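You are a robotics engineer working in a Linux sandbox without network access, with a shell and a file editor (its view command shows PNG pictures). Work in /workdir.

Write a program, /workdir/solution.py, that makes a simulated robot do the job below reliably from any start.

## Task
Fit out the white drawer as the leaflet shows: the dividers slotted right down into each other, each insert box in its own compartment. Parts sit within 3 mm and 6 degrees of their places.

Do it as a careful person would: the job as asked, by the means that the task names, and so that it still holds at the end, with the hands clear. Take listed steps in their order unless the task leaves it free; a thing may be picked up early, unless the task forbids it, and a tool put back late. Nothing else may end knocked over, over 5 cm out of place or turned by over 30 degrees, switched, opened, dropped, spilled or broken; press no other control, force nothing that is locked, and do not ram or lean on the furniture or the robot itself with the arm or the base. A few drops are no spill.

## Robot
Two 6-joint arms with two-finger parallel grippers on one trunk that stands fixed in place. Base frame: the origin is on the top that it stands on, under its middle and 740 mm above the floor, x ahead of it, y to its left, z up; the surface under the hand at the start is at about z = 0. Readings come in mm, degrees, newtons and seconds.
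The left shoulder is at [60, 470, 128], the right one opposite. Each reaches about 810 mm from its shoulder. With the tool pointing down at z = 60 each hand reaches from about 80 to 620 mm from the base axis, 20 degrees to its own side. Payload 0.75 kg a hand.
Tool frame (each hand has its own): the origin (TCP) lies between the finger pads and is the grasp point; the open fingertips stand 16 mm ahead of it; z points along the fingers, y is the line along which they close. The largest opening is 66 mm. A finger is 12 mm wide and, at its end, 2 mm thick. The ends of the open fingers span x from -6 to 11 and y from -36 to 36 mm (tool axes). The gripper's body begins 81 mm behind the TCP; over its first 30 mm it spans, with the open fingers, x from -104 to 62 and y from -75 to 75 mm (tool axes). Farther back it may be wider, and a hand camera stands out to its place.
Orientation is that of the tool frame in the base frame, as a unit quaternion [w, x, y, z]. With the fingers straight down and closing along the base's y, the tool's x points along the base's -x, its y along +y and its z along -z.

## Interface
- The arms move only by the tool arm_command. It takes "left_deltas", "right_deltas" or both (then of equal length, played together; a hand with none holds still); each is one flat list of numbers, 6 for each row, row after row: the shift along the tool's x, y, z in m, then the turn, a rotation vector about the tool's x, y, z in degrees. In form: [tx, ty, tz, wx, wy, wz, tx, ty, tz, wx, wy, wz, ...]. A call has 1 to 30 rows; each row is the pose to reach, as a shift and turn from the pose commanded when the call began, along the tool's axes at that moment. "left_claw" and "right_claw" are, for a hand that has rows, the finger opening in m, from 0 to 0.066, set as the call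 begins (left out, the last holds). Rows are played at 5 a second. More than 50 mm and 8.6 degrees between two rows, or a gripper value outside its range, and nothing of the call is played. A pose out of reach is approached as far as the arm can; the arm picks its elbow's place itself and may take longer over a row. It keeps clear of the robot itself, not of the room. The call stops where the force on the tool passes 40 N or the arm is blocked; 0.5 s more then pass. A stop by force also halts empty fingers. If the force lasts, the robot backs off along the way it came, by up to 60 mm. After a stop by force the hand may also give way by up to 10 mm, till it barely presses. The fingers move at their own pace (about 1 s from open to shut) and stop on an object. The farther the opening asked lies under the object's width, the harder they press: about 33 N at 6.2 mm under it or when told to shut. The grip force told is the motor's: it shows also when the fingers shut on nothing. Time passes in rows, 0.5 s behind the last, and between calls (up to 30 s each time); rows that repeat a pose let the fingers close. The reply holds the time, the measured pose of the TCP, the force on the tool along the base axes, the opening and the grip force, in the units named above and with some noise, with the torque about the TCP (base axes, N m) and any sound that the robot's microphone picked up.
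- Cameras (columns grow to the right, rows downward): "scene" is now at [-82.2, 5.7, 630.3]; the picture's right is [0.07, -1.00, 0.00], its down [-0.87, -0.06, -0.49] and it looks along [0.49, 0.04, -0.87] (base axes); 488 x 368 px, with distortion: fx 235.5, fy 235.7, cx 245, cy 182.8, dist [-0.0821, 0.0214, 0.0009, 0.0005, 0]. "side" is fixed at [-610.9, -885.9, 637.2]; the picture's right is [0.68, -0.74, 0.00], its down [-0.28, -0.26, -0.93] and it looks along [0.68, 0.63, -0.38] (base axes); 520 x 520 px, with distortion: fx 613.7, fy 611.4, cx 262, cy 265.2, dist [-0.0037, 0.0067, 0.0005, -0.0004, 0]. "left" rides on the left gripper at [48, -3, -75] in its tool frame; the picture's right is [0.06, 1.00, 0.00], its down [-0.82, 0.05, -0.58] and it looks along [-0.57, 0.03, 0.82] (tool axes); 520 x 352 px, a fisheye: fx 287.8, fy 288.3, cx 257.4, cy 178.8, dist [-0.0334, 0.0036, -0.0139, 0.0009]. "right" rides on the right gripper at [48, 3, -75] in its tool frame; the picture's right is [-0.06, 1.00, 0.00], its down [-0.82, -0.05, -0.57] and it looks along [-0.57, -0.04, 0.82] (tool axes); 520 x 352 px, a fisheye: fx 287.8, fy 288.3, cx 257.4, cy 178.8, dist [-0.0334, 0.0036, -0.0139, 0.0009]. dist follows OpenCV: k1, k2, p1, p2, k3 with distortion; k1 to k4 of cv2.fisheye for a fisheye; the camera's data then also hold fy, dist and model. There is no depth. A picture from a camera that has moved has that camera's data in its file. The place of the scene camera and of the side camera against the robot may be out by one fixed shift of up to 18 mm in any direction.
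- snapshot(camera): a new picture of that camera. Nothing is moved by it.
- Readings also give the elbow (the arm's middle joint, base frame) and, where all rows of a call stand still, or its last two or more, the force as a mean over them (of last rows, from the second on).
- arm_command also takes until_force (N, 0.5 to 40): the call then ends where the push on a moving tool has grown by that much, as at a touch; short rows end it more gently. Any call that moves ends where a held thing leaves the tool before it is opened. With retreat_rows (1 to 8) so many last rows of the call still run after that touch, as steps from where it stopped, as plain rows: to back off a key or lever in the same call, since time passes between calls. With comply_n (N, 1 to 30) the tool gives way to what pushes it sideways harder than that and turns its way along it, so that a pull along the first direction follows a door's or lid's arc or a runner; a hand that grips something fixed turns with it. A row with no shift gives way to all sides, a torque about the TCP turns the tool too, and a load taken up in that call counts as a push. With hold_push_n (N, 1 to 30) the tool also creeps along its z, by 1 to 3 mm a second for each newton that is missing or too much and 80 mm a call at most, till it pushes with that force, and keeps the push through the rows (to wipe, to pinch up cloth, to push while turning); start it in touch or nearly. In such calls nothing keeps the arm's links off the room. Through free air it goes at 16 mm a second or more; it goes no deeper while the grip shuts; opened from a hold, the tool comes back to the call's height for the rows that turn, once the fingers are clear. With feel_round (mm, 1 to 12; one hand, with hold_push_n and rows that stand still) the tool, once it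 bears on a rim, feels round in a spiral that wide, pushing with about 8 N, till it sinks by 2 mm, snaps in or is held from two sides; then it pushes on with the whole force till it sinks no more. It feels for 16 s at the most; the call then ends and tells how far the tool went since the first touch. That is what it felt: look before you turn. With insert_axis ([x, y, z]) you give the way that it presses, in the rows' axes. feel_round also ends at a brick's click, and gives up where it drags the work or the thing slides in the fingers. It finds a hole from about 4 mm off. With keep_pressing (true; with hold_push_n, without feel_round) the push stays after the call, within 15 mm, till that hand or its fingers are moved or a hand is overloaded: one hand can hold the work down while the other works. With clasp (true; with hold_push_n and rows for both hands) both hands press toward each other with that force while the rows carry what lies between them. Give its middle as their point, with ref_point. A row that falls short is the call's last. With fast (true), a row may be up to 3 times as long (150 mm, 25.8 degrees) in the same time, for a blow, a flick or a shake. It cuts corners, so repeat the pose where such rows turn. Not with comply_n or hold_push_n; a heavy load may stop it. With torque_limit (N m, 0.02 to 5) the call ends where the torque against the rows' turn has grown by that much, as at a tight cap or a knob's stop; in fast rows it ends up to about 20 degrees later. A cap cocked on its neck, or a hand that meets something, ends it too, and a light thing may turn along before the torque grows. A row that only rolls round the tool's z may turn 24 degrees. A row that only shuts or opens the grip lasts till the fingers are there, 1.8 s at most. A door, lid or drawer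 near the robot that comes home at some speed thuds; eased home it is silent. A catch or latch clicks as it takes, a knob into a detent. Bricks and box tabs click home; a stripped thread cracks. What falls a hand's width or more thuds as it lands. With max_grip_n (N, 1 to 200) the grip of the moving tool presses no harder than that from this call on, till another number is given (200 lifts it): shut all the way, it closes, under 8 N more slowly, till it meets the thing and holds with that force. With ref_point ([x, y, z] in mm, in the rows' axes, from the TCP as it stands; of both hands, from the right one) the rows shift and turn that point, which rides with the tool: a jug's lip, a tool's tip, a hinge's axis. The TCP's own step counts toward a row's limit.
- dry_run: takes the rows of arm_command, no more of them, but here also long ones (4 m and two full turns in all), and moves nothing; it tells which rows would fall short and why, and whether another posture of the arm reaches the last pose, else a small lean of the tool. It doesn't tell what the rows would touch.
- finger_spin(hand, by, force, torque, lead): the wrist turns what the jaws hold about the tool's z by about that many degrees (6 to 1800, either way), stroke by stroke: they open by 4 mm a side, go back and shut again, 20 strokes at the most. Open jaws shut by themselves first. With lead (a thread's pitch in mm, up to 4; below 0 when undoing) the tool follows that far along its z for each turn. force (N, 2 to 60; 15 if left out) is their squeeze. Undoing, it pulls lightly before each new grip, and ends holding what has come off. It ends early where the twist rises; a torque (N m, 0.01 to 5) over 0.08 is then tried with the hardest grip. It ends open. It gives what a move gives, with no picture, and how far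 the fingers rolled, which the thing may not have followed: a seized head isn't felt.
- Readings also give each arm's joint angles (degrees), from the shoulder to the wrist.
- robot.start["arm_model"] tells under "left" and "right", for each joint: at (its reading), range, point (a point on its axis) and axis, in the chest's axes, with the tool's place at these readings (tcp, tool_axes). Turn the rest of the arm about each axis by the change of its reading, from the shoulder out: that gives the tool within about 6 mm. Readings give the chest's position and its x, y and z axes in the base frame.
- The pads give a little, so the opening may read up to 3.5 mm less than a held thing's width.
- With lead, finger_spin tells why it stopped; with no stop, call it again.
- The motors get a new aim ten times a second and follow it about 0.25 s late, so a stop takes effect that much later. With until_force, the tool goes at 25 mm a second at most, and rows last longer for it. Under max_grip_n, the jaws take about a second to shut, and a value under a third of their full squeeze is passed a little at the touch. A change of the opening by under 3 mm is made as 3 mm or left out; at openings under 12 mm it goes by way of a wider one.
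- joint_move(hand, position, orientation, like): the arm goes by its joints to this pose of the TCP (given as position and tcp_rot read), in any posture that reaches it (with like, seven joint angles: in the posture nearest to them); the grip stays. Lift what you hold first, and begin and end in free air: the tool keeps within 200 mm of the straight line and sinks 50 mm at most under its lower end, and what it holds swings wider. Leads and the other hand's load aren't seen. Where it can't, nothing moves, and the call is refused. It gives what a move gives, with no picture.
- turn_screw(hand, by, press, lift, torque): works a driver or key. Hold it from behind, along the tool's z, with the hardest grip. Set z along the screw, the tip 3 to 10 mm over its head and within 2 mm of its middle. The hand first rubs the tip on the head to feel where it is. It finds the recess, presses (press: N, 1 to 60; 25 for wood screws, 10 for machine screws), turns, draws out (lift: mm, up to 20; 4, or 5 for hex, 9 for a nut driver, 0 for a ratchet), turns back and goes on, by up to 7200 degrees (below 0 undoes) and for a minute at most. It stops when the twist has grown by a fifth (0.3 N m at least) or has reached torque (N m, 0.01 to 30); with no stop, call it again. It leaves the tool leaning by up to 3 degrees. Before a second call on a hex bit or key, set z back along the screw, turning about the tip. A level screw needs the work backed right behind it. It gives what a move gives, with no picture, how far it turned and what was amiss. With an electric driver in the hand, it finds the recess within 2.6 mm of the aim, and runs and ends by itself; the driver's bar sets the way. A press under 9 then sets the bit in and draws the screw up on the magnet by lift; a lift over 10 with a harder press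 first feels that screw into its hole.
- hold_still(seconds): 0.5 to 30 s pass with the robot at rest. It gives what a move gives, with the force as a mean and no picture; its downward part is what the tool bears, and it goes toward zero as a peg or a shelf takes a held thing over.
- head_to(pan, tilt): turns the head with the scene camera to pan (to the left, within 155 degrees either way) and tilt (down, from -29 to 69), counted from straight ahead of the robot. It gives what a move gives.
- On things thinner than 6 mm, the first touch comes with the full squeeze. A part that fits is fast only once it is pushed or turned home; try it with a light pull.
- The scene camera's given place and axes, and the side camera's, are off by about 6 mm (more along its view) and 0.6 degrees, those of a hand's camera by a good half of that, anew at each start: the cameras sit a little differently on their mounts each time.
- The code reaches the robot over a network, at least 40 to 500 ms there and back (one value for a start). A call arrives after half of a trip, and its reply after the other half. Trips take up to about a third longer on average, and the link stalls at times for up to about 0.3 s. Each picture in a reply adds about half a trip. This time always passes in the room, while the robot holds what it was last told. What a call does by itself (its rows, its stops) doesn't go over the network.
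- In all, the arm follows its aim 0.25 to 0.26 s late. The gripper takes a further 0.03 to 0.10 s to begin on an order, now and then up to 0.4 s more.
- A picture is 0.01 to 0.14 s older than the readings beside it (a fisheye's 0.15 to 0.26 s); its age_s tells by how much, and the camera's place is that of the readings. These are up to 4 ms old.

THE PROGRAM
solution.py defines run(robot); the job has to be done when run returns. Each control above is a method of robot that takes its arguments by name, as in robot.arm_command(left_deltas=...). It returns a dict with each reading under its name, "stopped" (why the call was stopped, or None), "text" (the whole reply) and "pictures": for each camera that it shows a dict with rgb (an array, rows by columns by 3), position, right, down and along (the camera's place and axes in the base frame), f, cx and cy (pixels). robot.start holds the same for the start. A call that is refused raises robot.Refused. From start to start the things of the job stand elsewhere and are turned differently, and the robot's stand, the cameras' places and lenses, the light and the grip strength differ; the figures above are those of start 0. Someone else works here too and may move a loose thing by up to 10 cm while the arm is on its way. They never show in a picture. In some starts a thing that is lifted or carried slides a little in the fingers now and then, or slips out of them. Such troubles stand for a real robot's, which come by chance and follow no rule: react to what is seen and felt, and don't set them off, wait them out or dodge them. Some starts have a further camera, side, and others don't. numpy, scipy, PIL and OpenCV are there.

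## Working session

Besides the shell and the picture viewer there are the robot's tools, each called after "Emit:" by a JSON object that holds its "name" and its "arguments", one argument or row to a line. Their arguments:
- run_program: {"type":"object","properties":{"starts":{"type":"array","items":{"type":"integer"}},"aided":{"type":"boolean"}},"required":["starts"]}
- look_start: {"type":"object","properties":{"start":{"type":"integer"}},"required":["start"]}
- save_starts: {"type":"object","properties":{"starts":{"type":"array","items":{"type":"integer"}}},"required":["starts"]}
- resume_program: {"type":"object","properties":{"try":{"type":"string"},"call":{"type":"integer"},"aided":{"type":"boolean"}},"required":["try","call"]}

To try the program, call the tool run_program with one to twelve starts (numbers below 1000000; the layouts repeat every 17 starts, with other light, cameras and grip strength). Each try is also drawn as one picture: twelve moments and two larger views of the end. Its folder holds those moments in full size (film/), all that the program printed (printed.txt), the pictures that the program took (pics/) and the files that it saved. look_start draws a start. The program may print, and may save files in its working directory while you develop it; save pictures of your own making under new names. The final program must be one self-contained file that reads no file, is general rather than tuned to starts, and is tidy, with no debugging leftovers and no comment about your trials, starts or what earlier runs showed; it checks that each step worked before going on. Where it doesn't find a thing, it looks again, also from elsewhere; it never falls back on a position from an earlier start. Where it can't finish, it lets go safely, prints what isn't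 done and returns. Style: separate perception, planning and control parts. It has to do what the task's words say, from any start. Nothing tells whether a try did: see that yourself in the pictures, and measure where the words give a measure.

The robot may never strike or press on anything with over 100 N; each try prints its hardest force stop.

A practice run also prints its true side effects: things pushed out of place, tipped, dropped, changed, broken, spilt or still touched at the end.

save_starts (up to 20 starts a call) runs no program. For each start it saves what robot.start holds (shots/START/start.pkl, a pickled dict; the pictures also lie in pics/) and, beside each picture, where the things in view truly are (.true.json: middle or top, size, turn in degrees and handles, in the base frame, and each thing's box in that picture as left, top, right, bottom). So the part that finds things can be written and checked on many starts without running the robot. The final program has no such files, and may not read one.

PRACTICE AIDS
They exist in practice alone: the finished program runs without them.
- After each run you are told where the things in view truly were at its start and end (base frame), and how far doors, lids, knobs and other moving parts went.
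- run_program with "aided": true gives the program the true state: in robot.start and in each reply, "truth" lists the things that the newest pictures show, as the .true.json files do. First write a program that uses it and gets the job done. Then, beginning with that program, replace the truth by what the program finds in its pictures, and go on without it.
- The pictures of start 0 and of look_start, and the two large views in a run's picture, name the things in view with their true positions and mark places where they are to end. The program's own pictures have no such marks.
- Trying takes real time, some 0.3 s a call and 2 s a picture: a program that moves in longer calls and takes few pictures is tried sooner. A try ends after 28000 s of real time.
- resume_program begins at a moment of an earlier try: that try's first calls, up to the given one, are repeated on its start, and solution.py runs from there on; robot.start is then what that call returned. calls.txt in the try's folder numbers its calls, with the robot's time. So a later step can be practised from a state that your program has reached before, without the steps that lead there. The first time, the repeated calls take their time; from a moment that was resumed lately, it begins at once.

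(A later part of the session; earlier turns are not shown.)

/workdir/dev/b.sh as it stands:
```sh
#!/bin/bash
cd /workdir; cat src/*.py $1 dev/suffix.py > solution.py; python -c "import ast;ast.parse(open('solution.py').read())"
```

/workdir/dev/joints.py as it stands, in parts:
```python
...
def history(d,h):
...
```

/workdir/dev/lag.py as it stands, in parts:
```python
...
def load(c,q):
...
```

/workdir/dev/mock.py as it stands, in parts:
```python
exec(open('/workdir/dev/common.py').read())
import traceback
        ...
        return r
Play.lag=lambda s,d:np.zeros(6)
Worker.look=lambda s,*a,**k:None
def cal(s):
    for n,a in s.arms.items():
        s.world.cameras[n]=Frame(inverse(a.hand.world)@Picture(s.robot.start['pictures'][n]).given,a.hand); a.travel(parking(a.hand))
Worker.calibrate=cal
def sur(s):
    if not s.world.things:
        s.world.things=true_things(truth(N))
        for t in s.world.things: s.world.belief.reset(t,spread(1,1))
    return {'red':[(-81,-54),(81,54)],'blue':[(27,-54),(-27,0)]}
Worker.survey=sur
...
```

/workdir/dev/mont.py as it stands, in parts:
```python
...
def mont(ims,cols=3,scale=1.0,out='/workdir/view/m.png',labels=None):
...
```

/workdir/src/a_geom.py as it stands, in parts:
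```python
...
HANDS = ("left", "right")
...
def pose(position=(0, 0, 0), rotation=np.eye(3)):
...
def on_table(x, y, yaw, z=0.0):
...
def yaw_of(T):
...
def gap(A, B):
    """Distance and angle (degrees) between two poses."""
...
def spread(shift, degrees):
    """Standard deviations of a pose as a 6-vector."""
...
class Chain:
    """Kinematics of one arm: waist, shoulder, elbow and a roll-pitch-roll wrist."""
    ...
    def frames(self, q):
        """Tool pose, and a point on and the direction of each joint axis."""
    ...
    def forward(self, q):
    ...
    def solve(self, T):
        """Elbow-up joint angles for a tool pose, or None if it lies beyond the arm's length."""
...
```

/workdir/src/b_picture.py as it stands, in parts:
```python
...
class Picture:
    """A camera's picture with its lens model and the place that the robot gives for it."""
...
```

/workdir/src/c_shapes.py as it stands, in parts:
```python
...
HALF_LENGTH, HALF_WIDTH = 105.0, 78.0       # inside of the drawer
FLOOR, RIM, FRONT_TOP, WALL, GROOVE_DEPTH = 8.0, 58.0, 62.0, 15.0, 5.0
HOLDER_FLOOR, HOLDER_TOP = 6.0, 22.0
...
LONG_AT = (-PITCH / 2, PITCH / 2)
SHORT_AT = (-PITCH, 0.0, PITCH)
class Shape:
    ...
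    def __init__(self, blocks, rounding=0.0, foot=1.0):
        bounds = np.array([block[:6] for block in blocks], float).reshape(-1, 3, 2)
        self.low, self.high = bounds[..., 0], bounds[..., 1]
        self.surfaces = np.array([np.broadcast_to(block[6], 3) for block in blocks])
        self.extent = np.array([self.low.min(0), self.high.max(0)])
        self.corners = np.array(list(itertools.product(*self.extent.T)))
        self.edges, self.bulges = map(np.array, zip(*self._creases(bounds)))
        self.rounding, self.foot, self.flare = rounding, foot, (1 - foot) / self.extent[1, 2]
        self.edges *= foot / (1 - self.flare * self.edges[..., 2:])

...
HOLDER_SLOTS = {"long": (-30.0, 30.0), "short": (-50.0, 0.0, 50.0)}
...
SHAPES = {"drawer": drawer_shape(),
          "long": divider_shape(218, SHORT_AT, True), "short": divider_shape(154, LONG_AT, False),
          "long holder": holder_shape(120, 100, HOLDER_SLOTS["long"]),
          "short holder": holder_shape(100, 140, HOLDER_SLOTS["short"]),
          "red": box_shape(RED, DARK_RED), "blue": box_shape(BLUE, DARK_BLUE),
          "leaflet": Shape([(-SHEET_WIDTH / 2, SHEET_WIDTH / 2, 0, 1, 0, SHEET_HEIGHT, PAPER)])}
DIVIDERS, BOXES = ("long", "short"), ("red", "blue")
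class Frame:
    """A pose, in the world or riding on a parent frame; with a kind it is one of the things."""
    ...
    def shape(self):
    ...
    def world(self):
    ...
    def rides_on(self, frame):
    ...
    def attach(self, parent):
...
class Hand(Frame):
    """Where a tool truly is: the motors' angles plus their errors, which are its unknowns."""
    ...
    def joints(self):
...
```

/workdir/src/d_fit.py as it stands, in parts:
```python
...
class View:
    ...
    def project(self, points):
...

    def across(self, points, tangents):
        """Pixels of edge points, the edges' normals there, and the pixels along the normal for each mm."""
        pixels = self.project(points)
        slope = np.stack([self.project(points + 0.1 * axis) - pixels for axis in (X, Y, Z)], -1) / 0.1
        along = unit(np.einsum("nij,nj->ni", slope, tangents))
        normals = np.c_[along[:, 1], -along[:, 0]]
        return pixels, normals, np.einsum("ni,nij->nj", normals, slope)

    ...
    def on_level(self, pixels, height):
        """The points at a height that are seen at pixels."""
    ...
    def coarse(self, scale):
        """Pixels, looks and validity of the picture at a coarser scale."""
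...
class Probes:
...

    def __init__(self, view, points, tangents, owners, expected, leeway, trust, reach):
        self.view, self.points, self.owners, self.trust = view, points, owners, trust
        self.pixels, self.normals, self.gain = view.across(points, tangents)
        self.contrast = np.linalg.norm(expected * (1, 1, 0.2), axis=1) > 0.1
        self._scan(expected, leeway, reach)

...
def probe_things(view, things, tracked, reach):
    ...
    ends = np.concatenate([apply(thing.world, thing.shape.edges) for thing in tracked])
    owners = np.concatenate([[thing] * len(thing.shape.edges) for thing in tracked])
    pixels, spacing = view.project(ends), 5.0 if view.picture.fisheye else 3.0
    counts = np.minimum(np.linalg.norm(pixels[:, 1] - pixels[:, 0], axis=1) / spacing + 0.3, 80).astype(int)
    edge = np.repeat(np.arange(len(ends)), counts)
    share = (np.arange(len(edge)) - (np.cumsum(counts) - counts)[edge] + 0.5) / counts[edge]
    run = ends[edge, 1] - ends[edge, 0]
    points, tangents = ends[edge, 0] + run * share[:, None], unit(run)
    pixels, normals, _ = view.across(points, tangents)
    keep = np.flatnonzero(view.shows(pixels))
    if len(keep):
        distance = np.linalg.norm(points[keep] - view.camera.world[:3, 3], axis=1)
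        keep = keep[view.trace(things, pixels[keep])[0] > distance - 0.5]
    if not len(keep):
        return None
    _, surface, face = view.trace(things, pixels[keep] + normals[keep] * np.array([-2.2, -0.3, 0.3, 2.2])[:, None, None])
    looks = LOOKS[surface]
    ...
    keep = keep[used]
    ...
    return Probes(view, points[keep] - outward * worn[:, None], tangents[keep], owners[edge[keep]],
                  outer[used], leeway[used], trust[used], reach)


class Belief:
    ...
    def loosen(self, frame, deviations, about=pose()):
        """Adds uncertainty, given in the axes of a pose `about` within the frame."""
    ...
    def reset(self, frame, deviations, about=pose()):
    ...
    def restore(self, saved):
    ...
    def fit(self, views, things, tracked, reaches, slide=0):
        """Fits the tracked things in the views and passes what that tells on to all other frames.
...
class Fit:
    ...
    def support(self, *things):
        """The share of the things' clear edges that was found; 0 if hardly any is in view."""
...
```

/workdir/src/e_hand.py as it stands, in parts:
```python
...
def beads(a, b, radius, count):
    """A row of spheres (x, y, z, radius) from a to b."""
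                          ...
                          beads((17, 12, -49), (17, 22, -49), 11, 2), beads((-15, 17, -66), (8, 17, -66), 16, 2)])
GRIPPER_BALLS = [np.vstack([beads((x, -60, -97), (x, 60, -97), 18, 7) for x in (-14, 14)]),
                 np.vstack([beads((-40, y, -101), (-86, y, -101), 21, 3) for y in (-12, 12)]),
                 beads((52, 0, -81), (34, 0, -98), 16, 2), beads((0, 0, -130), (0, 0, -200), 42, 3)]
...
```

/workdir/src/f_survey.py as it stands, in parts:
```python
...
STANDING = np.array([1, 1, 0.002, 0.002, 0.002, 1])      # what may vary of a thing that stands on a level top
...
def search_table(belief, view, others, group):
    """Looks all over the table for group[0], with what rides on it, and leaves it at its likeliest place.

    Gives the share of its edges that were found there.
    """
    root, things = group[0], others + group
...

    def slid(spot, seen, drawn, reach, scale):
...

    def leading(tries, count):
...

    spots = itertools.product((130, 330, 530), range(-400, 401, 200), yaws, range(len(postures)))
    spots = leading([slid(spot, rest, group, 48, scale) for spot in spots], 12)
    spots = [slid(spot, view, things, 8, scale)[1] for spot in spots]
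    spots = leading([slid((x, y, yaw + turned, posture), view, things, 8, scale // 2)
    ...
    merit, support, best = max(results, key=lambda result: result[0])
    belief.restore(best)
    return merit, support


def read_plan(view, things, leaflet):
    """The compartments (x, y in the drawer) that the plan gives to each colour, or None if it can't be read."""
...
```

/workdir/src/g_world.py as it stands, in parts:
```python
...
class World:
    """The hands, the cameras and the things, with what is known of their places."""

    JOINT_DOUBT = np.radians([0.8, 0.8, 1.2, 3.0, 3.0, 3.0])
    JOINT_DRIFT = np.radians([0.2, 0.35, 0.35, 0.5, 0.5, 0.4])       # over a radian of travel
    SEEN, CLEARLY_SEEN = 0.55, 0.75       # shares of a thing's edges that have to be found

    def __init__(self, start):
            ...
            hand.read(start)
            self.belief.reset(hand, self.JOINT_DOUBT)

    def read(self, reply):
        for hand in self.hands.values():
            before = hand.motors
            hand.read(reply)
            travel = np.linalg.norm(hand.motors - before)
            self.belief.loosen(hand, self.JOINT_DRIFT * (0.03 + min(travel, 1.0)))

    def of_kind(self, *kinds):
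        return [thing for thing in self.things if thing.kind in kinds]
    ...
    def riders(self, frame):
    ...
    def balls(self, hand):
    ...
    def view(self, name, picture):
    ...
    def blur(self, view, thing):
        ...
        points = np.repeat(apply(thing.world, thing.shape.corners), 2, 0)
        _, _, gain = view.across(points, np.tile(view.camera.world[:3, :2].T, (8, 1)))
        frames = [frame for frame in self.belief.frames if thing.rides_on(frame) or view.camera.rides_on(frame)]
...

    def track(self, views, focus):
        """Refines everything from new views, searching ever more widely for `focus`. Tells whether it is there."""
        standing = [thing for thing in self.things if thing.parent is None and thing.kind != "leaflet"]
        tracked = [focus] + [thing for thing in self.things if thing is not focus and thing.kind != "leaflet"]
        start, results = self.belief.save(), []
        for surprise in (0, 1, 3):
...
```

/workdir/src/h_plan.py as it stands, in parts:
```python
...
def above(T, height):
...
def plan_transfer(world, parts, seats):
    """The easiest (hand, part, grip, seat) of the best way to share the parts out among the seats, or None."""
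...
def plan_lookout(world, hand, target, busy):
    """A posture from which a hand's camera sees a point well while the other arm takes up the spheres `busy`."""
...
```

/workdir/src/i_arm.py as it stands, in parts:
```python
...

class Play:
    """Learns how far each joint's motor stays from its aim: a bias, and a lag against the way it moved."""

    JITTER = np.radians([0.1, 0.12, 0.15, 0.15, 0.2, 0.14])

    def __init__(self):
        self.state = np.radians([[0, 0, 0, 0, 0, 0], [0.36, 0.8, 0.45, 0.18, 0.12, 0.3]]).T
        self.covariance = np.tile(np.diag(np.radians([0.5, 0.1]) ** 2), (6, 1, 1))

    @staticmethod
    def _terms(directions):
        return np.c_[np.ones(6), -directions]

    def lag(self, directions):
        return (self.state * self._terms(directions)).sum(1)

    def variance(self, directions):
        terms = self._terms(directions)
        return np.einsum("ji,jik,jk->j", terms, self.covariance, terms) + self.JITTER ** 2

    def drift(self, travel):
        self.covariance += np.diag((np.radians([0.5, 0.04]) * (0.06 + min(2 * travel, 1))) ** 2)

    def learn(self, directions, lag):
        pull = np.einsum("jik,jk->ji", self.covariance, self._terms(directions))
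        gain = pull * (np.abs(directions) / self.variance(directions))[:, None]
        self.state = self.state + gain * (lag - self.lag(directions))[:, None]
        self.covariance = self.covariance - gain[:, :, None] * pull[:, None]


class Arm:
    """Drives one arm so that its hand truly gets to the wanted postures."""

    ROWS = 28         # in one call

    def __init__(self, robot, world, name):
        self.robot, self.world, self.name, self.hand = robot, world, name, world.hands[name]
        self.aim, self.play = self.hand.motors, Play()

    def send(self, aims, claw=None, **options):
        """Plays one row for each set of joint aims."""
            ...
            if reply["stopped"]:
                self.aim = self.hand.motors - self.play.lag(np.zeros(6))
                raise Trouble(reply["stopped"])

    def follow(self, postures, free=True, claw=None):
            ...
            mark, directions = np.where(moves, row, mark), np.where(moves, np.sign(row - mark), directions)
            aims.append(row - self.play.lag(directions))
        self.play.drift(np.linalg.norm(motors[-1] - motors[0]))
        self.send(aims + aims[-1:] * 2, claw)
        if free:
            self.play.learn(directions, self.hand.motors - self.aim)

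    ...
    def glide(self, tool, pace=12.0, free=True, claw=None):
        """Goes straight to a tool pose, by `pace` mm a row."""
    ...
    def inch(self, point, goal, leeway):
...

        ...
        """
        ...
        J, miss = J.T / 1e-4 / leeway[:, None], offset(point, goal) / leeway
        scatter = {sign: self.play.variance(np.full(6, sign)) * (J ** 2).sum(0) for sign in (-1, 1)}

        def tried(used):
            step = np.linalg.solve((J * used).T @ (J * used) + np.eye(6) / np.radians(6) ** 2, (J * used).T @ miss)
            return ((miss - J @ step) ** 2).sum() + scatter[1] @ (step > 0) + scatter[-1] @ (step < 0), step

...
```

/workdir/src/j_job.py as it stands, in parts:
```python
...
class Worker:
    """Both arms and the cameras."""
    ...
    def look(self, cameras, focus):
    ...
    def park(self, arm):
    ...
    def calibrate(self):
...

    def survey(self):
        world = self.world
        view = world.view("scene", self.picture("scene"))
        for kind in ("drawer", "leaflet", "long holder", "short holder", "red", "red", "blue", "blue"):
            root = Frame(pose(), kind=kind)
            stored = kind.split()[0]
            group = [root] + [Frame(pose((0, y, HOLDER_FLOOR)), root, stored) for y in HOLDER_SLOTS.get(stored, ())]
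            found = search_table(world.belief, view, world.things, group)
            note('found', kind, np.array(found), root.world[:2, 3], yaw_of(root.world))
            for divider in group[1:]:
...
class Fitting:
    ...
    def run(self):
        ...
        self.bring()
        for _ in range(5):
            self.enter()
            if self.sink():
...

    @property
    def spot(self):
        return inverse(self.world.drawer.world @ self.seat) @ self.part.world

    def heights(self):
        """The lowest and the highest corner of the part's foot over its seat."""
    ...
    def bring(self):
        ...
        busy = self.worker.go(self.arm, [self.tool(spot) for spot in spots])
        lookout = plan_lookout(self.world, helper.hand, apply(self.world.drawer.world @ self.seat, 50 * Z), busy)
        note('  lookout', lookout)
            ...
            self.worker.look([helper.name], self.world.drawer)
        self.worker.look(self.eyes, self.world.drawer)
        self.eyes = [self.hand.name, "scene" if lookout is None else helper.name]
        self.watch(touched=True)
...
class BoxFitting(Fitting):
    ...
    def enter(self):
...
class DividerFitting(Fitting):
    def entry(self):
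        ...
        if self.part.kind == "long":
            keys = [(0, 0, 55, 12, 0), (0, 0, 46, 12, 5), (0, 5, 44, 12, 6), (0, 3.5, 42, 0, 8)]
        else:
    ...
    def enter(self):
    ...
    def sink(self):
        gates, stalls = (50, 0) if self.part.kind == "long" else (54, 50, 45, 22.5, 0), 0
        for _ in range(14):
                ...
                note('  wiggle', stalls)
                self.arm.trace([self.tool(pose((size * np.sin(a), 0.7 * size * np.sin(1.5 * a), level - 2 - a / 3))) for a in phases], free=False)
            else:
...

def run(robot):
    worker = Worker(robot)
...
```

```bash
cd /workdir && python - <<'E'
p='src/i_arm.py'; s=open(p).read()
a=s.index("class Play"); b=s.index("class Arm")
s=s[:a]+'''class Play:
    """Learns how far the motors stay from their aims.

    Its unknowns: how the pose that the robot holds as commanded differs from ours (6), each joint's bias (6) and
    friction (6), and what the arm's weight adds to the shoulder's bias and friction (2).
    """

    JITTER = np.radians([0.11, 0.13, 0.2, 0.15, 0.2, 0.17])

    def __init__(self, hand):
        self.hand = hand
        self.state = np.radians(np.r_[np.zeros(6), 0, 0, 0.1, 0, 0, 0, 0.28, 0.27, 0.37, 0.13, 0.07, 0.27, 1.7, 0.6])
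        self.covariance = np.diag(np.radians(np.r_[np.zeros(6), np.full(6, 0.2), np.full(6, 0.05), 0.2, 0.05]) ** 2)
        self.lose_track()

    def lose_track(self):
        """The commanded pose is no longer known, only that it is near the tool's."""
        self.anchor, self.state[:6] = self.hand.world[:3, 3], 0
        self.covariance[:6] = self.covariance[:, :6] = 0
        self.covariance[:6, :6] = np.diag(spread((3, 3, 7), 0.8) ** 2)

    def _terms(self, joints, directions):
        _, points, axes = self.hand.chain.frames(joints)
        shifted = np.linalg.inv(np.hstack([np.cross(axes, self.anchor - points), axes]).T)
        weight = np.eye(6)[1] * (np.linalg.norm((points[2:4] - points[1])[:, :2], axis=1) @ (0.00083, 0.00129))
        return np.c_[shifted, np.eye(6), -np.diag(directions), weight, -weight * directions]

    def lag(self, joints, directions):
        return self._terms(joints, directions) @ self.state

    def variance(self, joints, directions):
        terms = self._terms(joints, directions)
        return terms @ self.covariance @ terms.T + np.diag(self.JITTER ** 2)

    def drift(self, travel):
        self.covariance[6:12, 6:12] += np.diag((self.JITTER * (0.2 + min(3 * travel, 1))) ** 2)

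    def learn(self, joints, directions, lag):
        moved = directions != 0
        terms = self._terms(joints, directions)[moved]
        gain = np.linalg.solve(self.variance(joints, directions)[np.ix_(moved, moved)], terms @ self.covariance).T
        self.state = self.state + gain @ (lag[moved] - terms @ self.state)
        self.covariance = self.covariance - gain @ terms @ self.covariance


'''+s[b:]
s=s.replace("self.hand.motors, Play()","self.hand.motors, Play(self.hand)")
s=s.replace("""                self.aim = self.hand.motors - self.play.lag(np.zeros(6))
""","""                self.play.lose_track()
                self.aim = self.hand.motors - self.play.lag(self.hand.motors, np.zeros(6))
""")
s=s.replace("self.play.lag(directions))\n        self.play.drift","self.play.lag(row, directions))\n        self.play.drift")
s=s.replace("self.play.learn(directions, self","self.play.learn(self.hand.motors, directions, self")
s=s.replace("scatter = {sign: self.play.variance(np.full(6, sign)) * (J ** 2).sum(0) for sign in (-1, 1)}","scatter = np.diag(self.play.variance(self.hand.motors, np.zeros(6))) * (J ** 2).sum(0)")
s=s.replace("scatter[1] @ (step > 0) + scatter[-1] @ (step < 0), step","scatter @ used, step")
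open(p,'w').write(s)
E
cat > dev/lag3.py <<'E'
exec(open('/workdir/dev/joints.py').read().split("if __name__")[0])
H_=[]
for d in sys.argv[1:]:
    st=pickle.load(open(d+'/rec.pkl','rb'))['start']
    for h in HANDS: H_.append((st,h,history(d,h)))
for a,b in ((0.2,1),(0.05,.3),(0.4,1),(0.1,1),(0.1,.6)):
  def drift(self,travel): self.covariance[6:12, 6:12] += np.diag((self.JITTER * (a + b*min(3 * travel, 1))) ** 2)
  R=[];S=[]
  for st,h,hist in H_:
    H=Hand(h,Chain(st['arm_model'][h],np.round(st['chest position']))); H.read(st); P=Play(H)
    for e in hist:
        mv=np.degrees(e['m']-e['m0']); last=e['aims'][-1]-e['aims'][max(-6,-len(e['aims']))]
        drift(P,np.linalg.norm(e['m']-e['m0']))
        if H.chain.forward(e['m'])[2,3]<100 and e['r'][h+'_width']<50 and not 15<e['r'][h+'_width']<30: continue
        dr=np.sign(mv)*((abs(mv)>.2)&(np.sign(last)==np.sign(mv)))
        if not dr.any(): continue
        R.append(np.r_[np.where(dr,np.degrees(e['m']-e['aims'][-1]-P.lag(e['m'],dr))*dr,np.nan),abs(mv).max()])
        P.learn(e['m'],dr,e['m']-e['aims'][-1])
    S.append(np.r_[P.state[:3],np.degrees(P.state[3:])])
  R=np.array(R)
  print(a,b,*[np.sqrt(np.nanmean(R[(R[:,6]>lo)&(R[:,6]<hi),:6]**2,0)) for lo,hi in((0,2),(2,20),(20,400))],np.nanmean(R[R[:,6]<2,:6],0))
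print(np.array(S))
E
python dev/lag3.py runs/010_*
```

```text
0.2 1 [0.14 0.24 0.35 0.17 0.27 0.18] [0.18 0.19 0.3  0.2  0.25 0.25] [0.33 0.38 0.38 0.23 0.31 0.39] [ 0.02 -0.16  0.14  0.03  0.09  0.04]
0.05 0.3 [0.12 0.22 0.31 0.15 0.26 0.18] [0.16 0.17 0.28 0.19 0.23 0.23] [0.32 0.37 0.32 0.21 0.26 0.36] [ 0.03 -0.17  0.1   0.02  0.05  0.03]
0.4 1 [0.14 0.24 0.36 0.17 0.28 0.19] [0.18 0.2  0.31 0.2  0.25 0.26] [0.33 0.39 0.4  0.24 0.32 0.4 ] [ 0.01 -0.15  0.15  0.03  0.1   0.04]
0.1 1 [0.14 0.24 0.34 0.17 0.26 0.18] [0.18 0.19 0.3  0.2  0.24 0.25] [0.33 0.38 0.38 0.23 0.3  0.39] [ 0.02 -0.16  0.13  0.03  0.08  0.03]
0.1 0.6 [0.13 0.24 0.33 0.16 0.26 0.18] [0.17 0.18 0.29 0.19 0.23 0.24] [0.32 0.38 0.35 0.22 0.28 0.38] [ 0.02 -0.17  0.12  0.03  0.07  0.03]
[[-0.83  1.32  7.03 -1.   -0.77  0.11 -0.12 -0.4   0.25 -0.02  0.26 -0.04  0.3   0.21  0.41  0.12  0.08  0.23  1.85  0.61]
 [-1.01 -1.47  5.17  0.8  -0.86 -0.1   0.08 -0.13  0.21 -0.08  0.22  0.07  0.3   0.21  0.43  0.1   0.14  0.26  1.73  0.61]
 [-0.69  0.19  7.21 -0.42 -1.2   0.15 -0.02 -0.01  0.18 -0.16  0.26 -0.08  0.29  0.22  0.39  0.11  0.1   0.26  1.75  0.61]
 [ 0.12 -1.71 10.78  1.31 -0.8  -0.2   0.18 -0.11  0.31 -0.03  0.37  0.05  0.27  0.21  0.42  0.09  0.05  0.27  1.79  0.59]
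 [ 0.1   1.21  9.07 -1.06 -1.01  0.07  0.32 -0.15  0.23  0.07  0.19  0.28  0.21  0.23  0.43  0.15  0.09  0.29  1.71  0.63]
 [ 0.5  -1.83  7.37  0.89 -0.89 -0.3   0.21 -0.13  0.36  0.11  0.02 -0.2   0.23  0.25  0.43  0.13  0.06  0.2   1.75  0.65]
 [-1.09  1.3   6.54 -0.87 -0.66  0.19 -0.03 -0.02 -0.1  -0.04  0.27 -0.05  0.26  0.23  0.35  0.17  0.08  0.3   1.8   0.58]
 [ 0.25 -0.45  7.41  0.84 -0.9  -0.01 -0.03 -0.27  0.28 -0.06  0.22 -0.15  0.24  0.23  0.42  0.14  0.08  0.31  1.67  0.62]]
```

```bash
cd /workdir && sed -i 's/JITTER = np.radians(\[0.11, 0.13, 0.2, 0.15, 0.2, 0.17\])/JITTER = np.radians([0.11, 0.15, 0.24, 0.15, 0.22, 0.18])/; s/(0.2 + min(3 \* travel, 1))/(0.08 + min(travel, 0.3))/' src/i_arm.py && python dev/mont.py 3 1 runs/010_start2/o003_left.jpg runs/010_start8/o002_left.jpg runs/010_start13/o019_left.jpg runs/010_start2/o094_{left,right}.jpg runs/010_start13/o120_left.jpg runs/010_start13/o120_right.jpg runs/010_start6/o126_{left,right}.jpg
```

```text
(no output)
```

View /workdir/view/m.png

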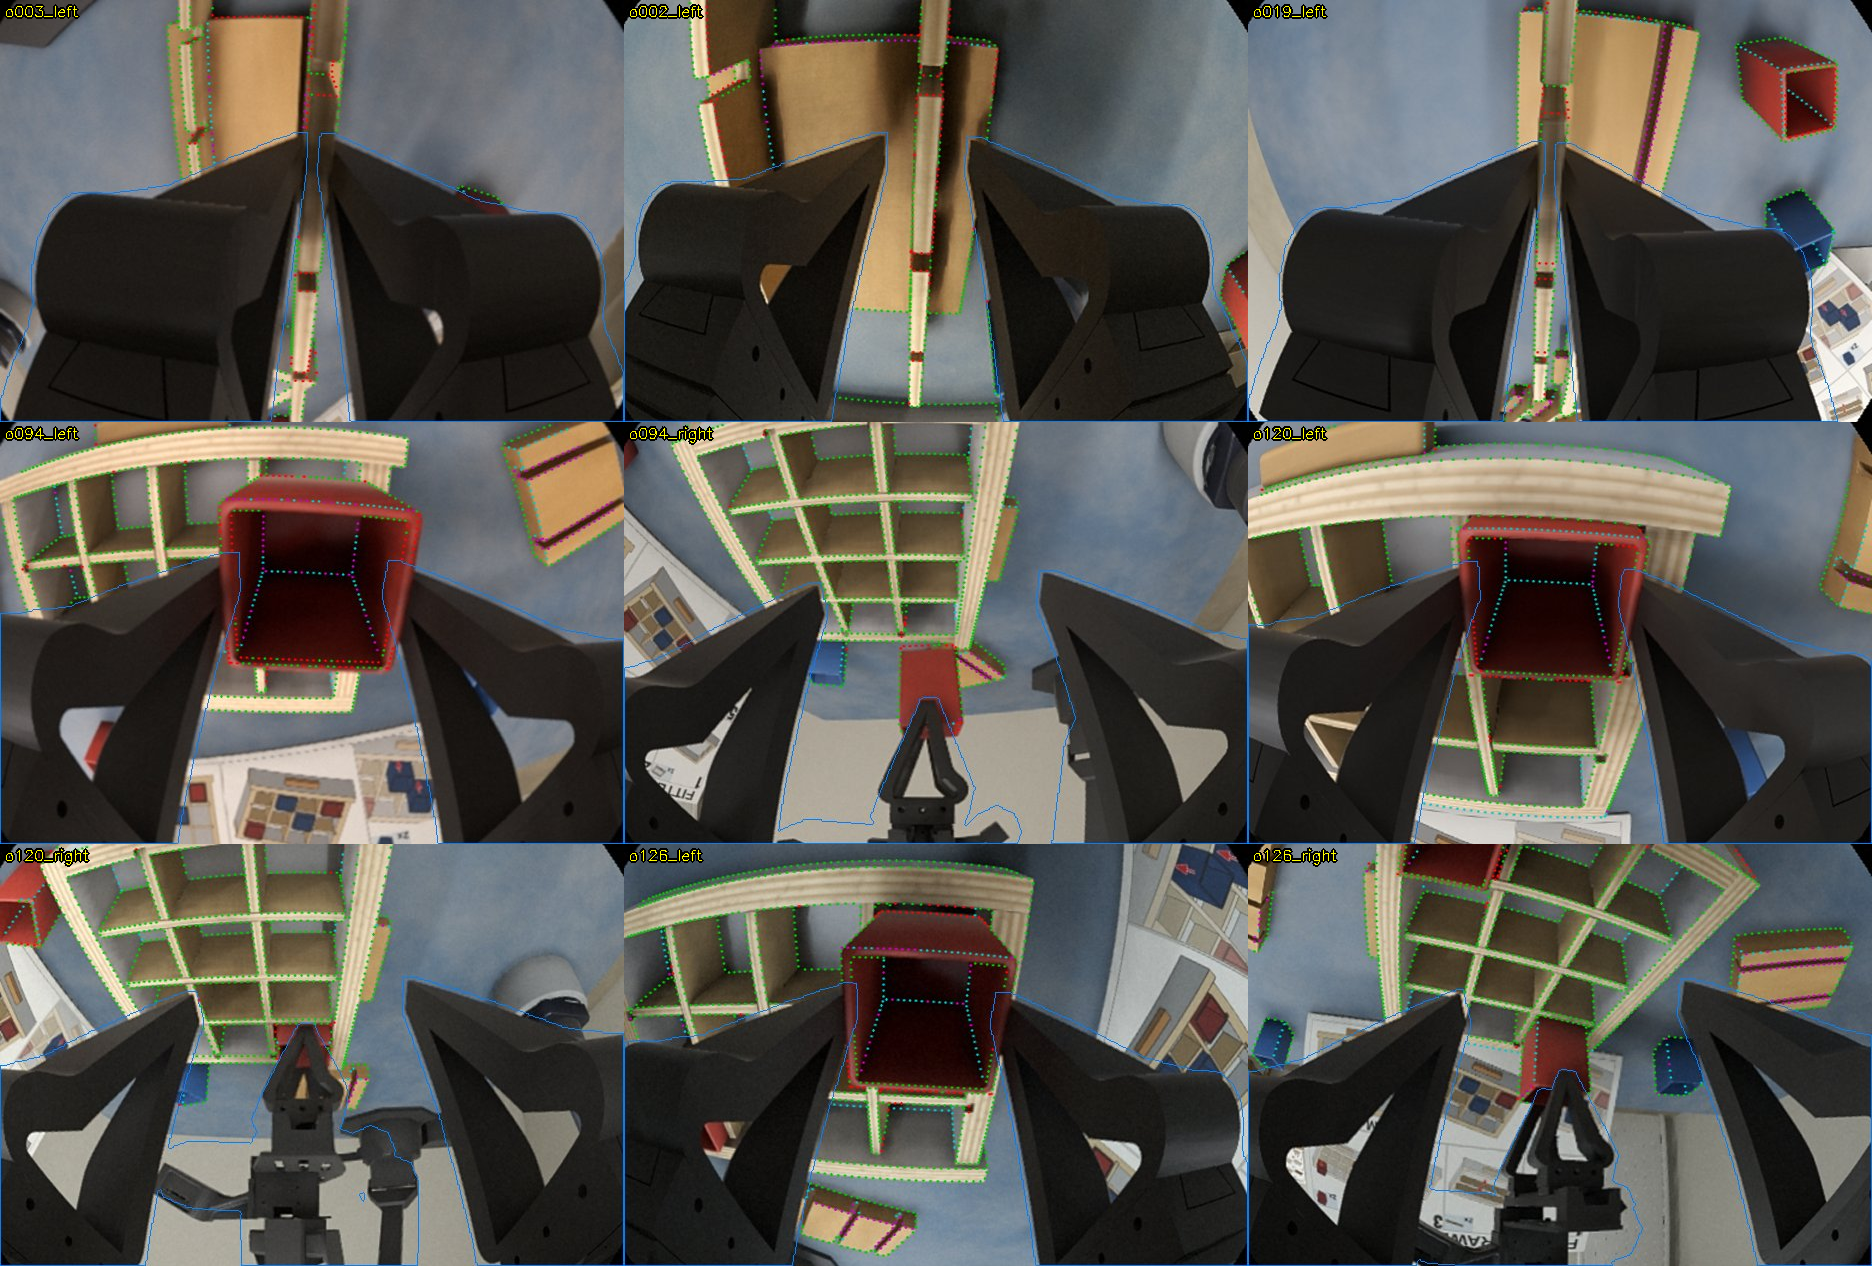

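```bash
cd /workdir && ls runs/010_start13/pics | head -4; cat > dev/replay.py <<'E'
exec(open('/workdir/dev/common.py').read())
class Run:
    def __init__(s,d): s.d=d; s.R=pickle.load(open(d+'/rec.pkl','rb')); s.rec=s.R['rec']
    def picture(s,name,number):
        data=dict(s.R['calls'][number-1][2]['pictures'][name])
        k=[i for i,c in enumerate(s.R['calls']) if c[2].get('pictures')].index(number-1)
        fs=[f for f in sorted(glob.glob(s.d+'/pics/*.png'),key=lambda f:int(f.split('/')[-1].split('_')[0])) if int(f.split('/')[-1].split('_')[0])>0]
        assert fs[k].endswith(name+'.png'),(fs[k],name)
        data['rgb']=cv2.imread(fs[k])[...,::-1]; return Picture(data)
    def world(s,i,after=False):
        r=s.rec[i]; st=r['state']; W=World(s.R['start']); fr=[]
        FS=r['after'] if after else st['frames']
        for f in FS:
            if 'name' in f: x=W.hands[f['name']]; x.motors,x.error,x.opening,x.local=f['motors'],f['error'],f['opening'],f['local']
            else: x=Frame(f['local'],None,f['kind'])
            fr.append(x)
        for x,f in zip(fr,FS): x.parent=None if f['parent'] is None else fr[f['parent']]
        W.cameras=dict(zip(st['cams'],fr[2:])); W.things=[x for x in fr if x.kind]
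        W.belief.frames=[fr[k] if k is not None else Frame(pose()) for k in st['bf']]; W.belief.covariance=st['cov'].copy()
        return W,[W.view(n,s.picture(n,k)) for n,k in r['pics']],fr[r['focus']] if r['focus'] is not None else None
E
cat > dev/g2.py <<'E'
exec(open('/workdir/dev/replay.py').read())
ims=[]
for d,i,v in (('runs/010_start13',120,1),('runs/010_start6',129,1),('runs/010_start13',12,1),('runs/010_start2',48,1),('runs/010_start2',84,1),('runs/010_start6',44,1)):
    W,views,f=Run(d).world(i,True); view=views[-1]; sc=1.2
    im=cv2.resize(np.clip(view.picture.rgb[...,::-1]*1.5,0,255).astype(np.uint8),None,fx=sc,fy=sc)
    h=[h for h in W.hands.values() if h is not view.camera.parent][0]
    for gi,g in enumerate(W.balls(h)[2:]):
        for b in g:
            r=view.picture.focal[0]*b[3]/np.linalg.norm(b[:3]-view.camera.world[:3,3])
            cv2.circle(im,tuple((view.project(b[:3])*sc).astype(int)),int(r*sc),[(0,255,0),(0,0,255),(255,255,0),(255,0,255),(0,255,255),(0,255,255)][gi],1)
    ims.append(im)
mont(ims,3)
E
python dev/g2.py
```

```text
000_left.json
000_left.png
000_right.json
000_right.png
```

View /workdir/view/m.png

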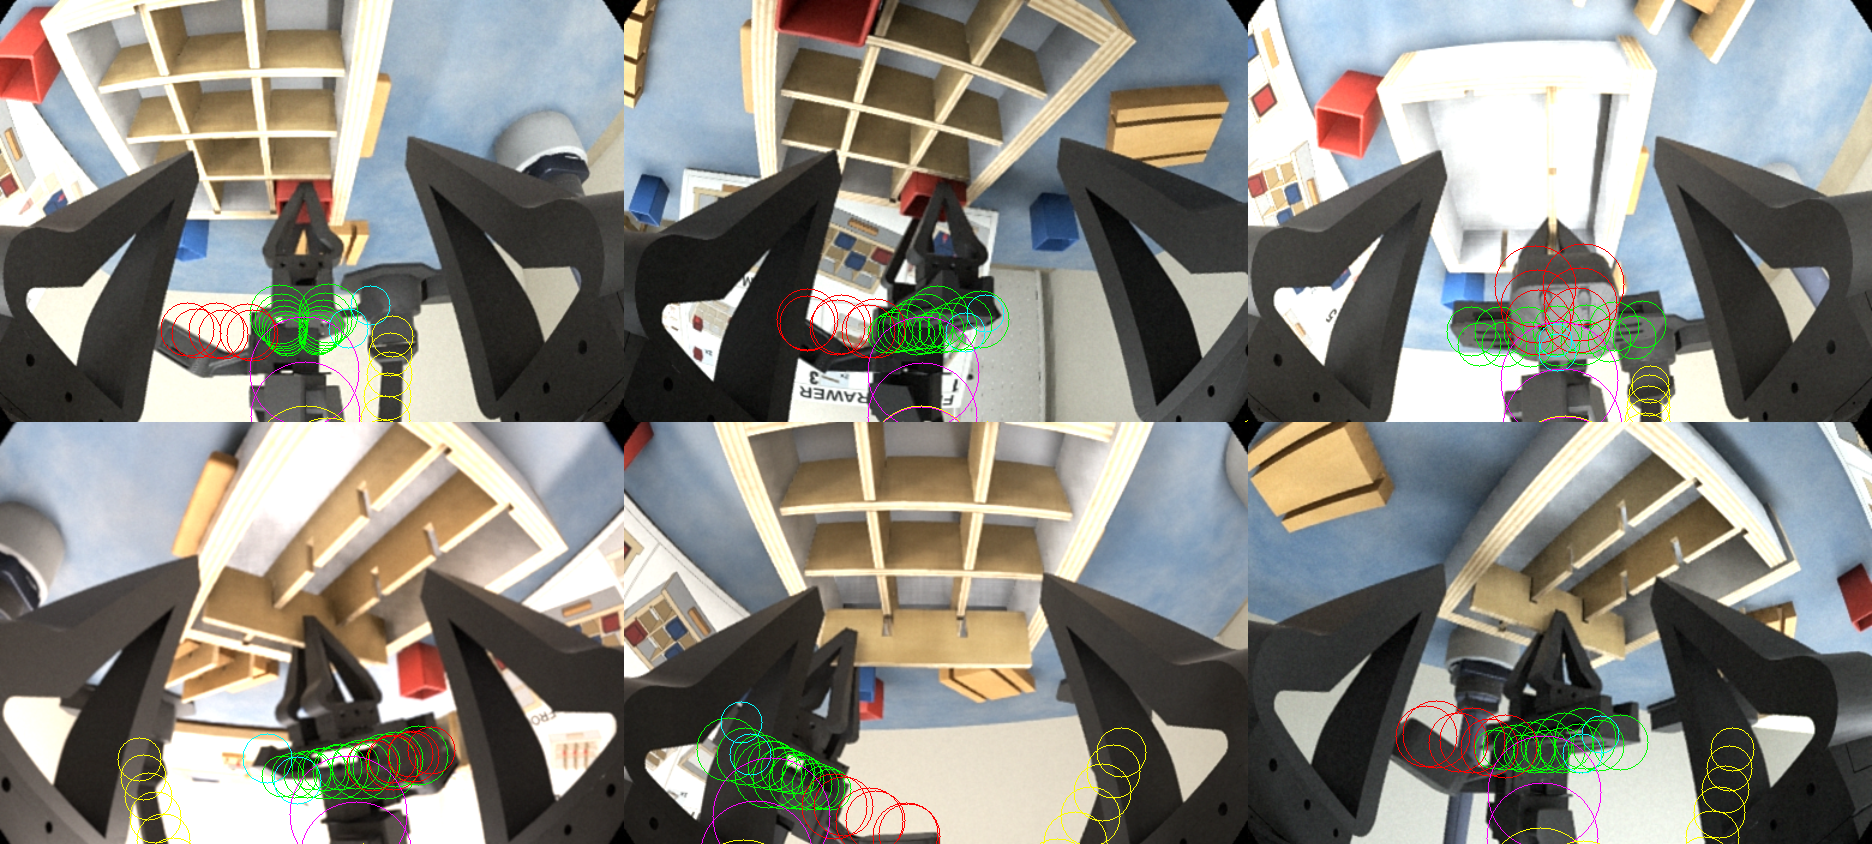

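```bash
cd /workdir && python - <<'E'
p='src/d_fit.py'; s=open(p).read()
s=s.replace('''    def across(self, points, tangents):
        """Pixels of edge points, the edges' normals there, and the pixels along the normal for each mm."""''','''    def across(self, points, tangents, grain):
        """Pixels of edge points, a step across the edge at each, and the steps that a mm along each axis makes.

        A step is a pixel long or, close to the camera, `grain` mm.
        """''')
s=s.replace('''        return pixels, normals, np.einsum("ni,nij->nj", normals, slope)''','''        gain = np.einsum("ni,nij->nj", normals, slope)
        length = np.maximum(np.linalg.norm(gain, axis=1) * grain, 1.0)[:, None]
        return pixels, normals * length, gain / length''')
s=s.replace("expected, leeway, trust, reach):\n        self.view","expected, leeway, trust, reach, grain=0.0):\n        self.view").replace("= view.across(points, tangents)\n        self.contrast","= view.across(points, tangents, grain)\n        self.contrast")
s=s.replace("    pixels, normals, _ = view.across(points, tangents)\n","    grain = np.array([owner.shape.grain for owner in owners])[edge]\n    pixels, normals, _ = view.across(points, tangents, grain)\n").replace("trust[used], reach)","trust[used], reach, grain[keep])")
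open(p,'w').write(s)
p='src/g_world.py'; s=open(p).read()
s=s.replace("(8, 1)))","(8, 1)), thing.shape.grain)")
open(p,'w').write(s)
p='src/c_shapes.py'; s=open(p).read()
s=s.replace("        self.edges *= foot","        self.grain = 0.5 + rounding / 4        # how sharply its edges show\n        self.edges *= foot").replace("= 8.0, 58.0, 62.0","= 9.0, 58.0, 62.0")
open(p,'w').write(s)
p='src/e_hand.py'; s=open(p).read()
s=s.replace("beads((x, -60, -97), (x, 60, -97), 18, 7)","beads((x, -63, -95), (x, 63, -95), 18, 7)").replace("beads((-40, y, -101), (-86, y, -101), 21, 3)","beads((-45, y, -126), (-88, y, -112), 21, 3)")
open(p,'w').write(s)
E
cat > dev/r1.py <<'E'
exec(open('/workdir/dev/replay.py').read())
FITS=[]
def note_fit(fit,focus,blur): FITS.append((fit,fit.support(focus),fit.support(),blur))
World.CLEARLY_SEEN=0
runs=[Run(d) for d in glob.glob('runs/010_*')]
for gd,gb in ((0,0),(.45,.7),(.65,1.0),(.85,1.4)):
    for k,s in SHAPES.items(): s.grain=gb if k in BOXES else gd
    out={}
    for R in runs:
        for i in range(0,len(R.rec),3):
            W,views,f=R.world(i); FITS.clear(); held=isinstance(f.parent,Hand)
            if held and f.kind in DIVIDERS and i%4: continue
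            W.track(views,f)
            out.setdefault((f.kind if f.kind not in BOXES else 'box',held),[]).append(FITS[0][1])
    print(gd,gb,*['%s%s %.2f %.2f %.2f |'%(k[0],'*'*k[1],*np.quantile(v,(0,.15,.5))) for k,v in sorted(out.items())])
E
time python dev/r1.py
```

```text
0 0 box 0.77 0.79 0.86 | box* 0.63 0.71 0.76 | drawer 0.45 0.92 0.97 | long 0.75 0.83 0.87 | long* 0.77 0.81 0.91 | short 0.76 0.81 0.91 | short* 0.75 0.85 0.92 |
0.45 0.7 box 0.83 0.84 0.93 | box* 0.72 0.81 0.86 | drawer 0.45 0.93 0.97 | long 0.75 0.86 0.90 | long* 0.80 0.87 0.95 | short 0.76 0.81 0.91 | short* 0.79 0.87 0.94 |
0.65 1.0 box 0.84 0.93 0.97 | box* 0.73 0.83 0.89 | drawer 0.44 0.93 0.97 | long 0.74 0.86 0.92 | long* 0.79 0.93 0.97 | short 0.74 0.85 0.91 | short* 0.83 0.89 0.95 |
0.85 1.4 box 0.92 0.94 0.98 | box* 0.83 0.86 0.92 | drawer 0.49 0.96 0.98 | long 0.78 0.88 0.93 | long* 0.80 0.95 0.99 | short 0.82 0.89 0.96 | short* 0.83 0.89 0.95 |
real	2m9.864s
user	4m12.849s
sys	0m1.785s
```

```bash
cd /workdir && python - <<'E'
p='src/c_shapes.py'; s=open(p).read()
s=s.replace("0.5 + rounding / 4","0.6 + rounding / 4")
open(p,'w').write(s)

p='src/f_survey.py'; s=open(p).read()
s=s.replace("""    spots = itertools.product((130, 330, 530), range(-400, 401, 200), yaws, range(len(postures)))
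    spots = leading([slid(spot, rest, group, 48, scale) for spot in spots], 12)
""","""    places = view.on_level(view.coarse(72)[0], 30.0).reshape(-1, 3)[:, :2]
    spots = [(x, y, yaw, posture) for x, y in places if 20 < x < 750 and abs(y) < 620
             for yaw in yaws for posture in range(len(postures))]
    spots = leading([slid(spot, rest, group, 48, scale) for spot in spots], 12)
""")
s=s.replace("""    Gives the share of its edges that were found there.
""","""    Tells whether it is there.
""").replace("""    belief.restore(best)
    return merit, support
""","""    note('search', root.kind, merit, support)
    found = support > 0.78 and merit > (0.25 if root.kind == "leaflet" else 0.45)
    belief.restore(best if found else start)
    return found
""")
open(p,'w').write(s)

p='src/g_world.py'; s=open(p).read()
s=s.replace("[0.2, 0.35, 0.35, 0.5, 0.5, 0.4]","[0.25, 0.45, 0.45, 0.65, 0.65, 0.5]")
s=s.replace("""            self.belief.reset(hand, self.JOINT_DOUBT)
""","""            self.belief.reset(hand, self.JOINT_DOUBT)
        self.drawer, self.leaflet = Frame(pose(), kind="drawer"), Frame(pose(), kind="leaflet")
        self.missing, self.plan = [self.drawer, self.leaflet], None
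        for kind, slots in HOLDER_SLOTS.items():
            holder = Frame(pose(), kind=kind + " holder")
            self.missing += [holder] + [Frame(pose((0, y, HOLDER_FLOOR)), holder, kind) for y in slots]
        self.missing += [Frame(pose(), kind=kind) for kind in BOXES * 2]
        for thing in self.missing:
            self.belief.reset(thing, spread((1, 0.4, 0.05), (1, 0.05, 0.3)))
""")
s=s.replace('''    @property
    def drawer(self):
        return self.of_kind("drawer")[0]

''','')
s=s.replace("""        tracked = [focus] + [thing for thing in self.things if thing is not focus and thing.kind != "leaflet"]
""","""        tracked = [focus] + [thing for root in standing for thing in self.riders(root) if thing is not focus]
""")
s+='''
    def lose(self, thing):
        lost = self.riders(thing)
        self.missing += lost
        self.things = [other for other in self.things if other not in lost]

    def take_stock(self, view):
        """Counts as missing whatever is no longer where it was."""
        for thing in self.things:
            self.belief.loosen(thing, spread(0.3, 0.2) * STANDING)
        fit = self.belief.fit([view], self.things, self.things, (5, 3, 3))
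        note('stock', *['%s %.2f' % (thing.kind, fit.support(thing)) for thing in self.things])
        for thing in self.things:
            if fit.support(thing) < self.SEEN:
                self.lose(thing)

    def search(self, view):
        """Looks for the missing things in a view, and for the leaflet's plan."""
        for root in [thing for thing in self.missing if thing.parent not in self.missing]:
            root.attach(None)
            group = [thing for thing in self.missing if thing.rides_on(root)]
            if search_table(self.belief, view, self.things, group):
                self.things += group
                self.missing = [thing for thing in self.missing if thing not in group]
                note('found', root.kind, root.world[:3, 3], yaw_of(root.world))
        if self.plan is None and self.leaflet in self.things and self.track([view], self.leaflet):
            self.plan = read_plan(view, self.things, self.leaflet)
'''
open(p,'w').write(s)

p='src/j_job.py'; s=open(p).read()
a=s.index("    def survey(self)"); b=s.index("\n\n# ====",a)
s=s[:a]+'''    def survey(self):
        world = self.world
        for arm in self.arms.values():
            self.park(arm)
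        view = world.view("scene", self.picture("scene"))
        if world.things:
            world.take_stock(view)
        world.search(view)
'''+s[b:]
s=s.replace("""        lookout = plan_lookout(""","""        self.worker.look(self.eyes, self.world.drawer)
        lookout = plan_lookout(""").replace("""        self.worker.look(self.eyes, self.world.drawer)
        self.eyes = [self.hand.name, "scene\"""","""        self.eyes = [self.hand.name, "scene\"""")
s=s.replace("for _ in range(5):\n            self.enter()","for _ in range(8):\n            self.enter()")
s=s.replace("(0, 0, 55, 12, 0), (0, 0, 46, 12, 5), (0, 5, 44, 12, 6), (0, 3.5, 42, 0, 8)","(0, 0, 56, 12, 0), (0, 0, 45, 12, 6), (0, 5, 43, 12, 6), (0, 3.5, 40, 0, 8)")
s=s.replace("gates, stalls = (50, 0) if self.part.kind == \"long\" else (54, 50, 45, 22.5, 0), 0","gates, stalls = (49, 0) if self.part.kind == \"long\" else (53, 49, 45, 22.5, 0), 0")
s=s.replace("level - 2 - a / 3","level - 2 * stalls - a / 3")
a=s.index("def run(robot)")
s=s[:a]+'''def open_seats(world):
    steps = {"long": [pose((0, y, FLOOR)) for y in LONG_AT], "short": [on_table(x, 0, 90, FLOOR) for x in SHORT_AT]}
    steps.update({kind: [pose((x, y, FLOOR)) for x, y in world.plan[kind]] for kind in BOXES})
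    for kind, seats in steps.items():
        parts = world.of_kind(kind)
        sits = np.array([[part.parent is world.drawer and gap(part.local, seat)[0] < 3 for seat in seats] for part in parts])
        if not sits.any(0).all():
            return [p for p, s in zip(parts, sits.any(1)) if not s], [p for p, s in zip(seats, sits.any(0)) if not s]


def run(robot):
    worker = Worker(robot)
    world = worker.world
    worker.calibrate()
    for _ in range(5):
        worker.survey()
        if world.missing or not open_seats(world):
            break
        try:
            while open_seats(world):
                hand, part, grip, seat = plan_transfer(world, *open_seats(world))
                (BoxFitting if part.kind in BOXES else DividerFitting)(worker, hand, part, grip, seat).run()
        except Trouble as trouble:
            note('TROUBLE', trouble)
            if part.parent is hand:
                if hand.opening < 2:
                    worker.arms[hand.name].glide(above(hand.world, 60))
                    worker.survey()
                break
    print([t.kind for t in world.missing], bool(open_seats(world)))
'''
open(p,'w').write(s)
p='dev/mock.py'; s=open(p).read()
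s=s.replace("""    return {'red':[(-81,-54),(81,54)],'blue':[(27,-54),(-27,0)]}""","""    w=s.world; w.missing=[]; w.drawer,=w.of_kind('drawer'); w.plan={'red':[(-81,-54),(81,54)],'blue':[(27,-54),(-27,0)]}""").replace("Play.lag=lambda s,d","Play.lag=lambda s,q,d")
open(p,'w').write(s)
E
cat > dev/s6.py <<'E'
exec(open('/workdir/dev/replay.py').read())
L=[]
def note(*a):
    if a[0]=='search': L.append('%s %.2f/%.2f'%(a[1][:2],a[2],a[3]))
for d in sys.argv[1:]:
    R=Run(d); W=World(R.R['start']); n=[i for i,c in enumerate(R.R['calls']) if 'scene' in c[2].get('pictures',{})][0]
    W.read([c[2] for c in R.R['calls'][:n] if c[0]=='arm_command'][-1]); L.clear(); t0=time.time()
    W.search(W.view('scene',R.picture('scene',n+1)))
    print(d[-9:],*L,W.plan=={'red':[(-81,-54),(81,54)],'blue':[(27,-54),(-27,0)]},len(W.missing),round(time.time()-t0))
E
python dev/mock.py 0 6; python dev/s6.py runs/010_* runs/009_start16 runs/008_*; dev/b.sh
```

```text
[] False
0 t 473 calls 146 real 5 lookouts +++++++++
[] False
6 t 520 calls 157 real 6 lookouts +++++++++
0_start13 dr 0.71/0.97 le 0.44/0.96 lo 0.91/0.99 sh 0.86/0.97 re 0.86/0.96 bl 0.81/0.97 re 0.83/0.94 bl 0.81/0.96 True 0 11
10_start2 dr 0.81/0.99 le 0.40/0.97 lo 0.89/0.97 sh 0.88/0.99 re 0.84/0.97 bl 0.78/0.96 re 0.81/0.96 bl 0.76/0.97 True 0 12
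10_start6 dr 0.81/0.98 le 0.43/0.99 lo 0.92/0.99 sh 0.88/0.98 re 0.82/0.93 bl 0.78/0.96 re 0.82/0.96 bl 0.78/0.96 True 0 9
10_start8 dr 0.80/0.99 le 0.56/0.99 lo 0.89/0.99 sh 0.86/0.99 re 0.85/0.97 bl 0.80/0.96 re 0.84/0.96 bl 0.78/0.96 True 0 11
9_start16 dr 0.82/0.99 le 0.49/0.99 lo 0.92/0.99 sh 0.86/0.97 re 0.85/0.97 bl 0.68/0.92 re 0.84/0.97 bl 0.71/0.89 True 0 11
08_start0 dr 0.82/0.99 le 0.59/0.99 lo 0.90/0.99 sh 0.86/0.98 re 0.85/0.96 bl 0.79/0.96 re 0.84/0.96 bl 0.81/0.96 True 0 11
8_start11 dr 0.74/0.98 le 0.39/0.96 lo 0.91/0.99 sh 0.89/0.99 re 0.84/0.96 bl 0.80/0.95 re 0.84/0.97 bl 0.83/0.96 True 0 9
08_start6 dr 0.81/0.98 le 0.43/0.99 lo 0.92/0.99 sh 0.88/0.98 re 0.82/0.93 bl 0.78/0.96 re 0.82/0.96 bl 0.78/0.96 True 0 9
```

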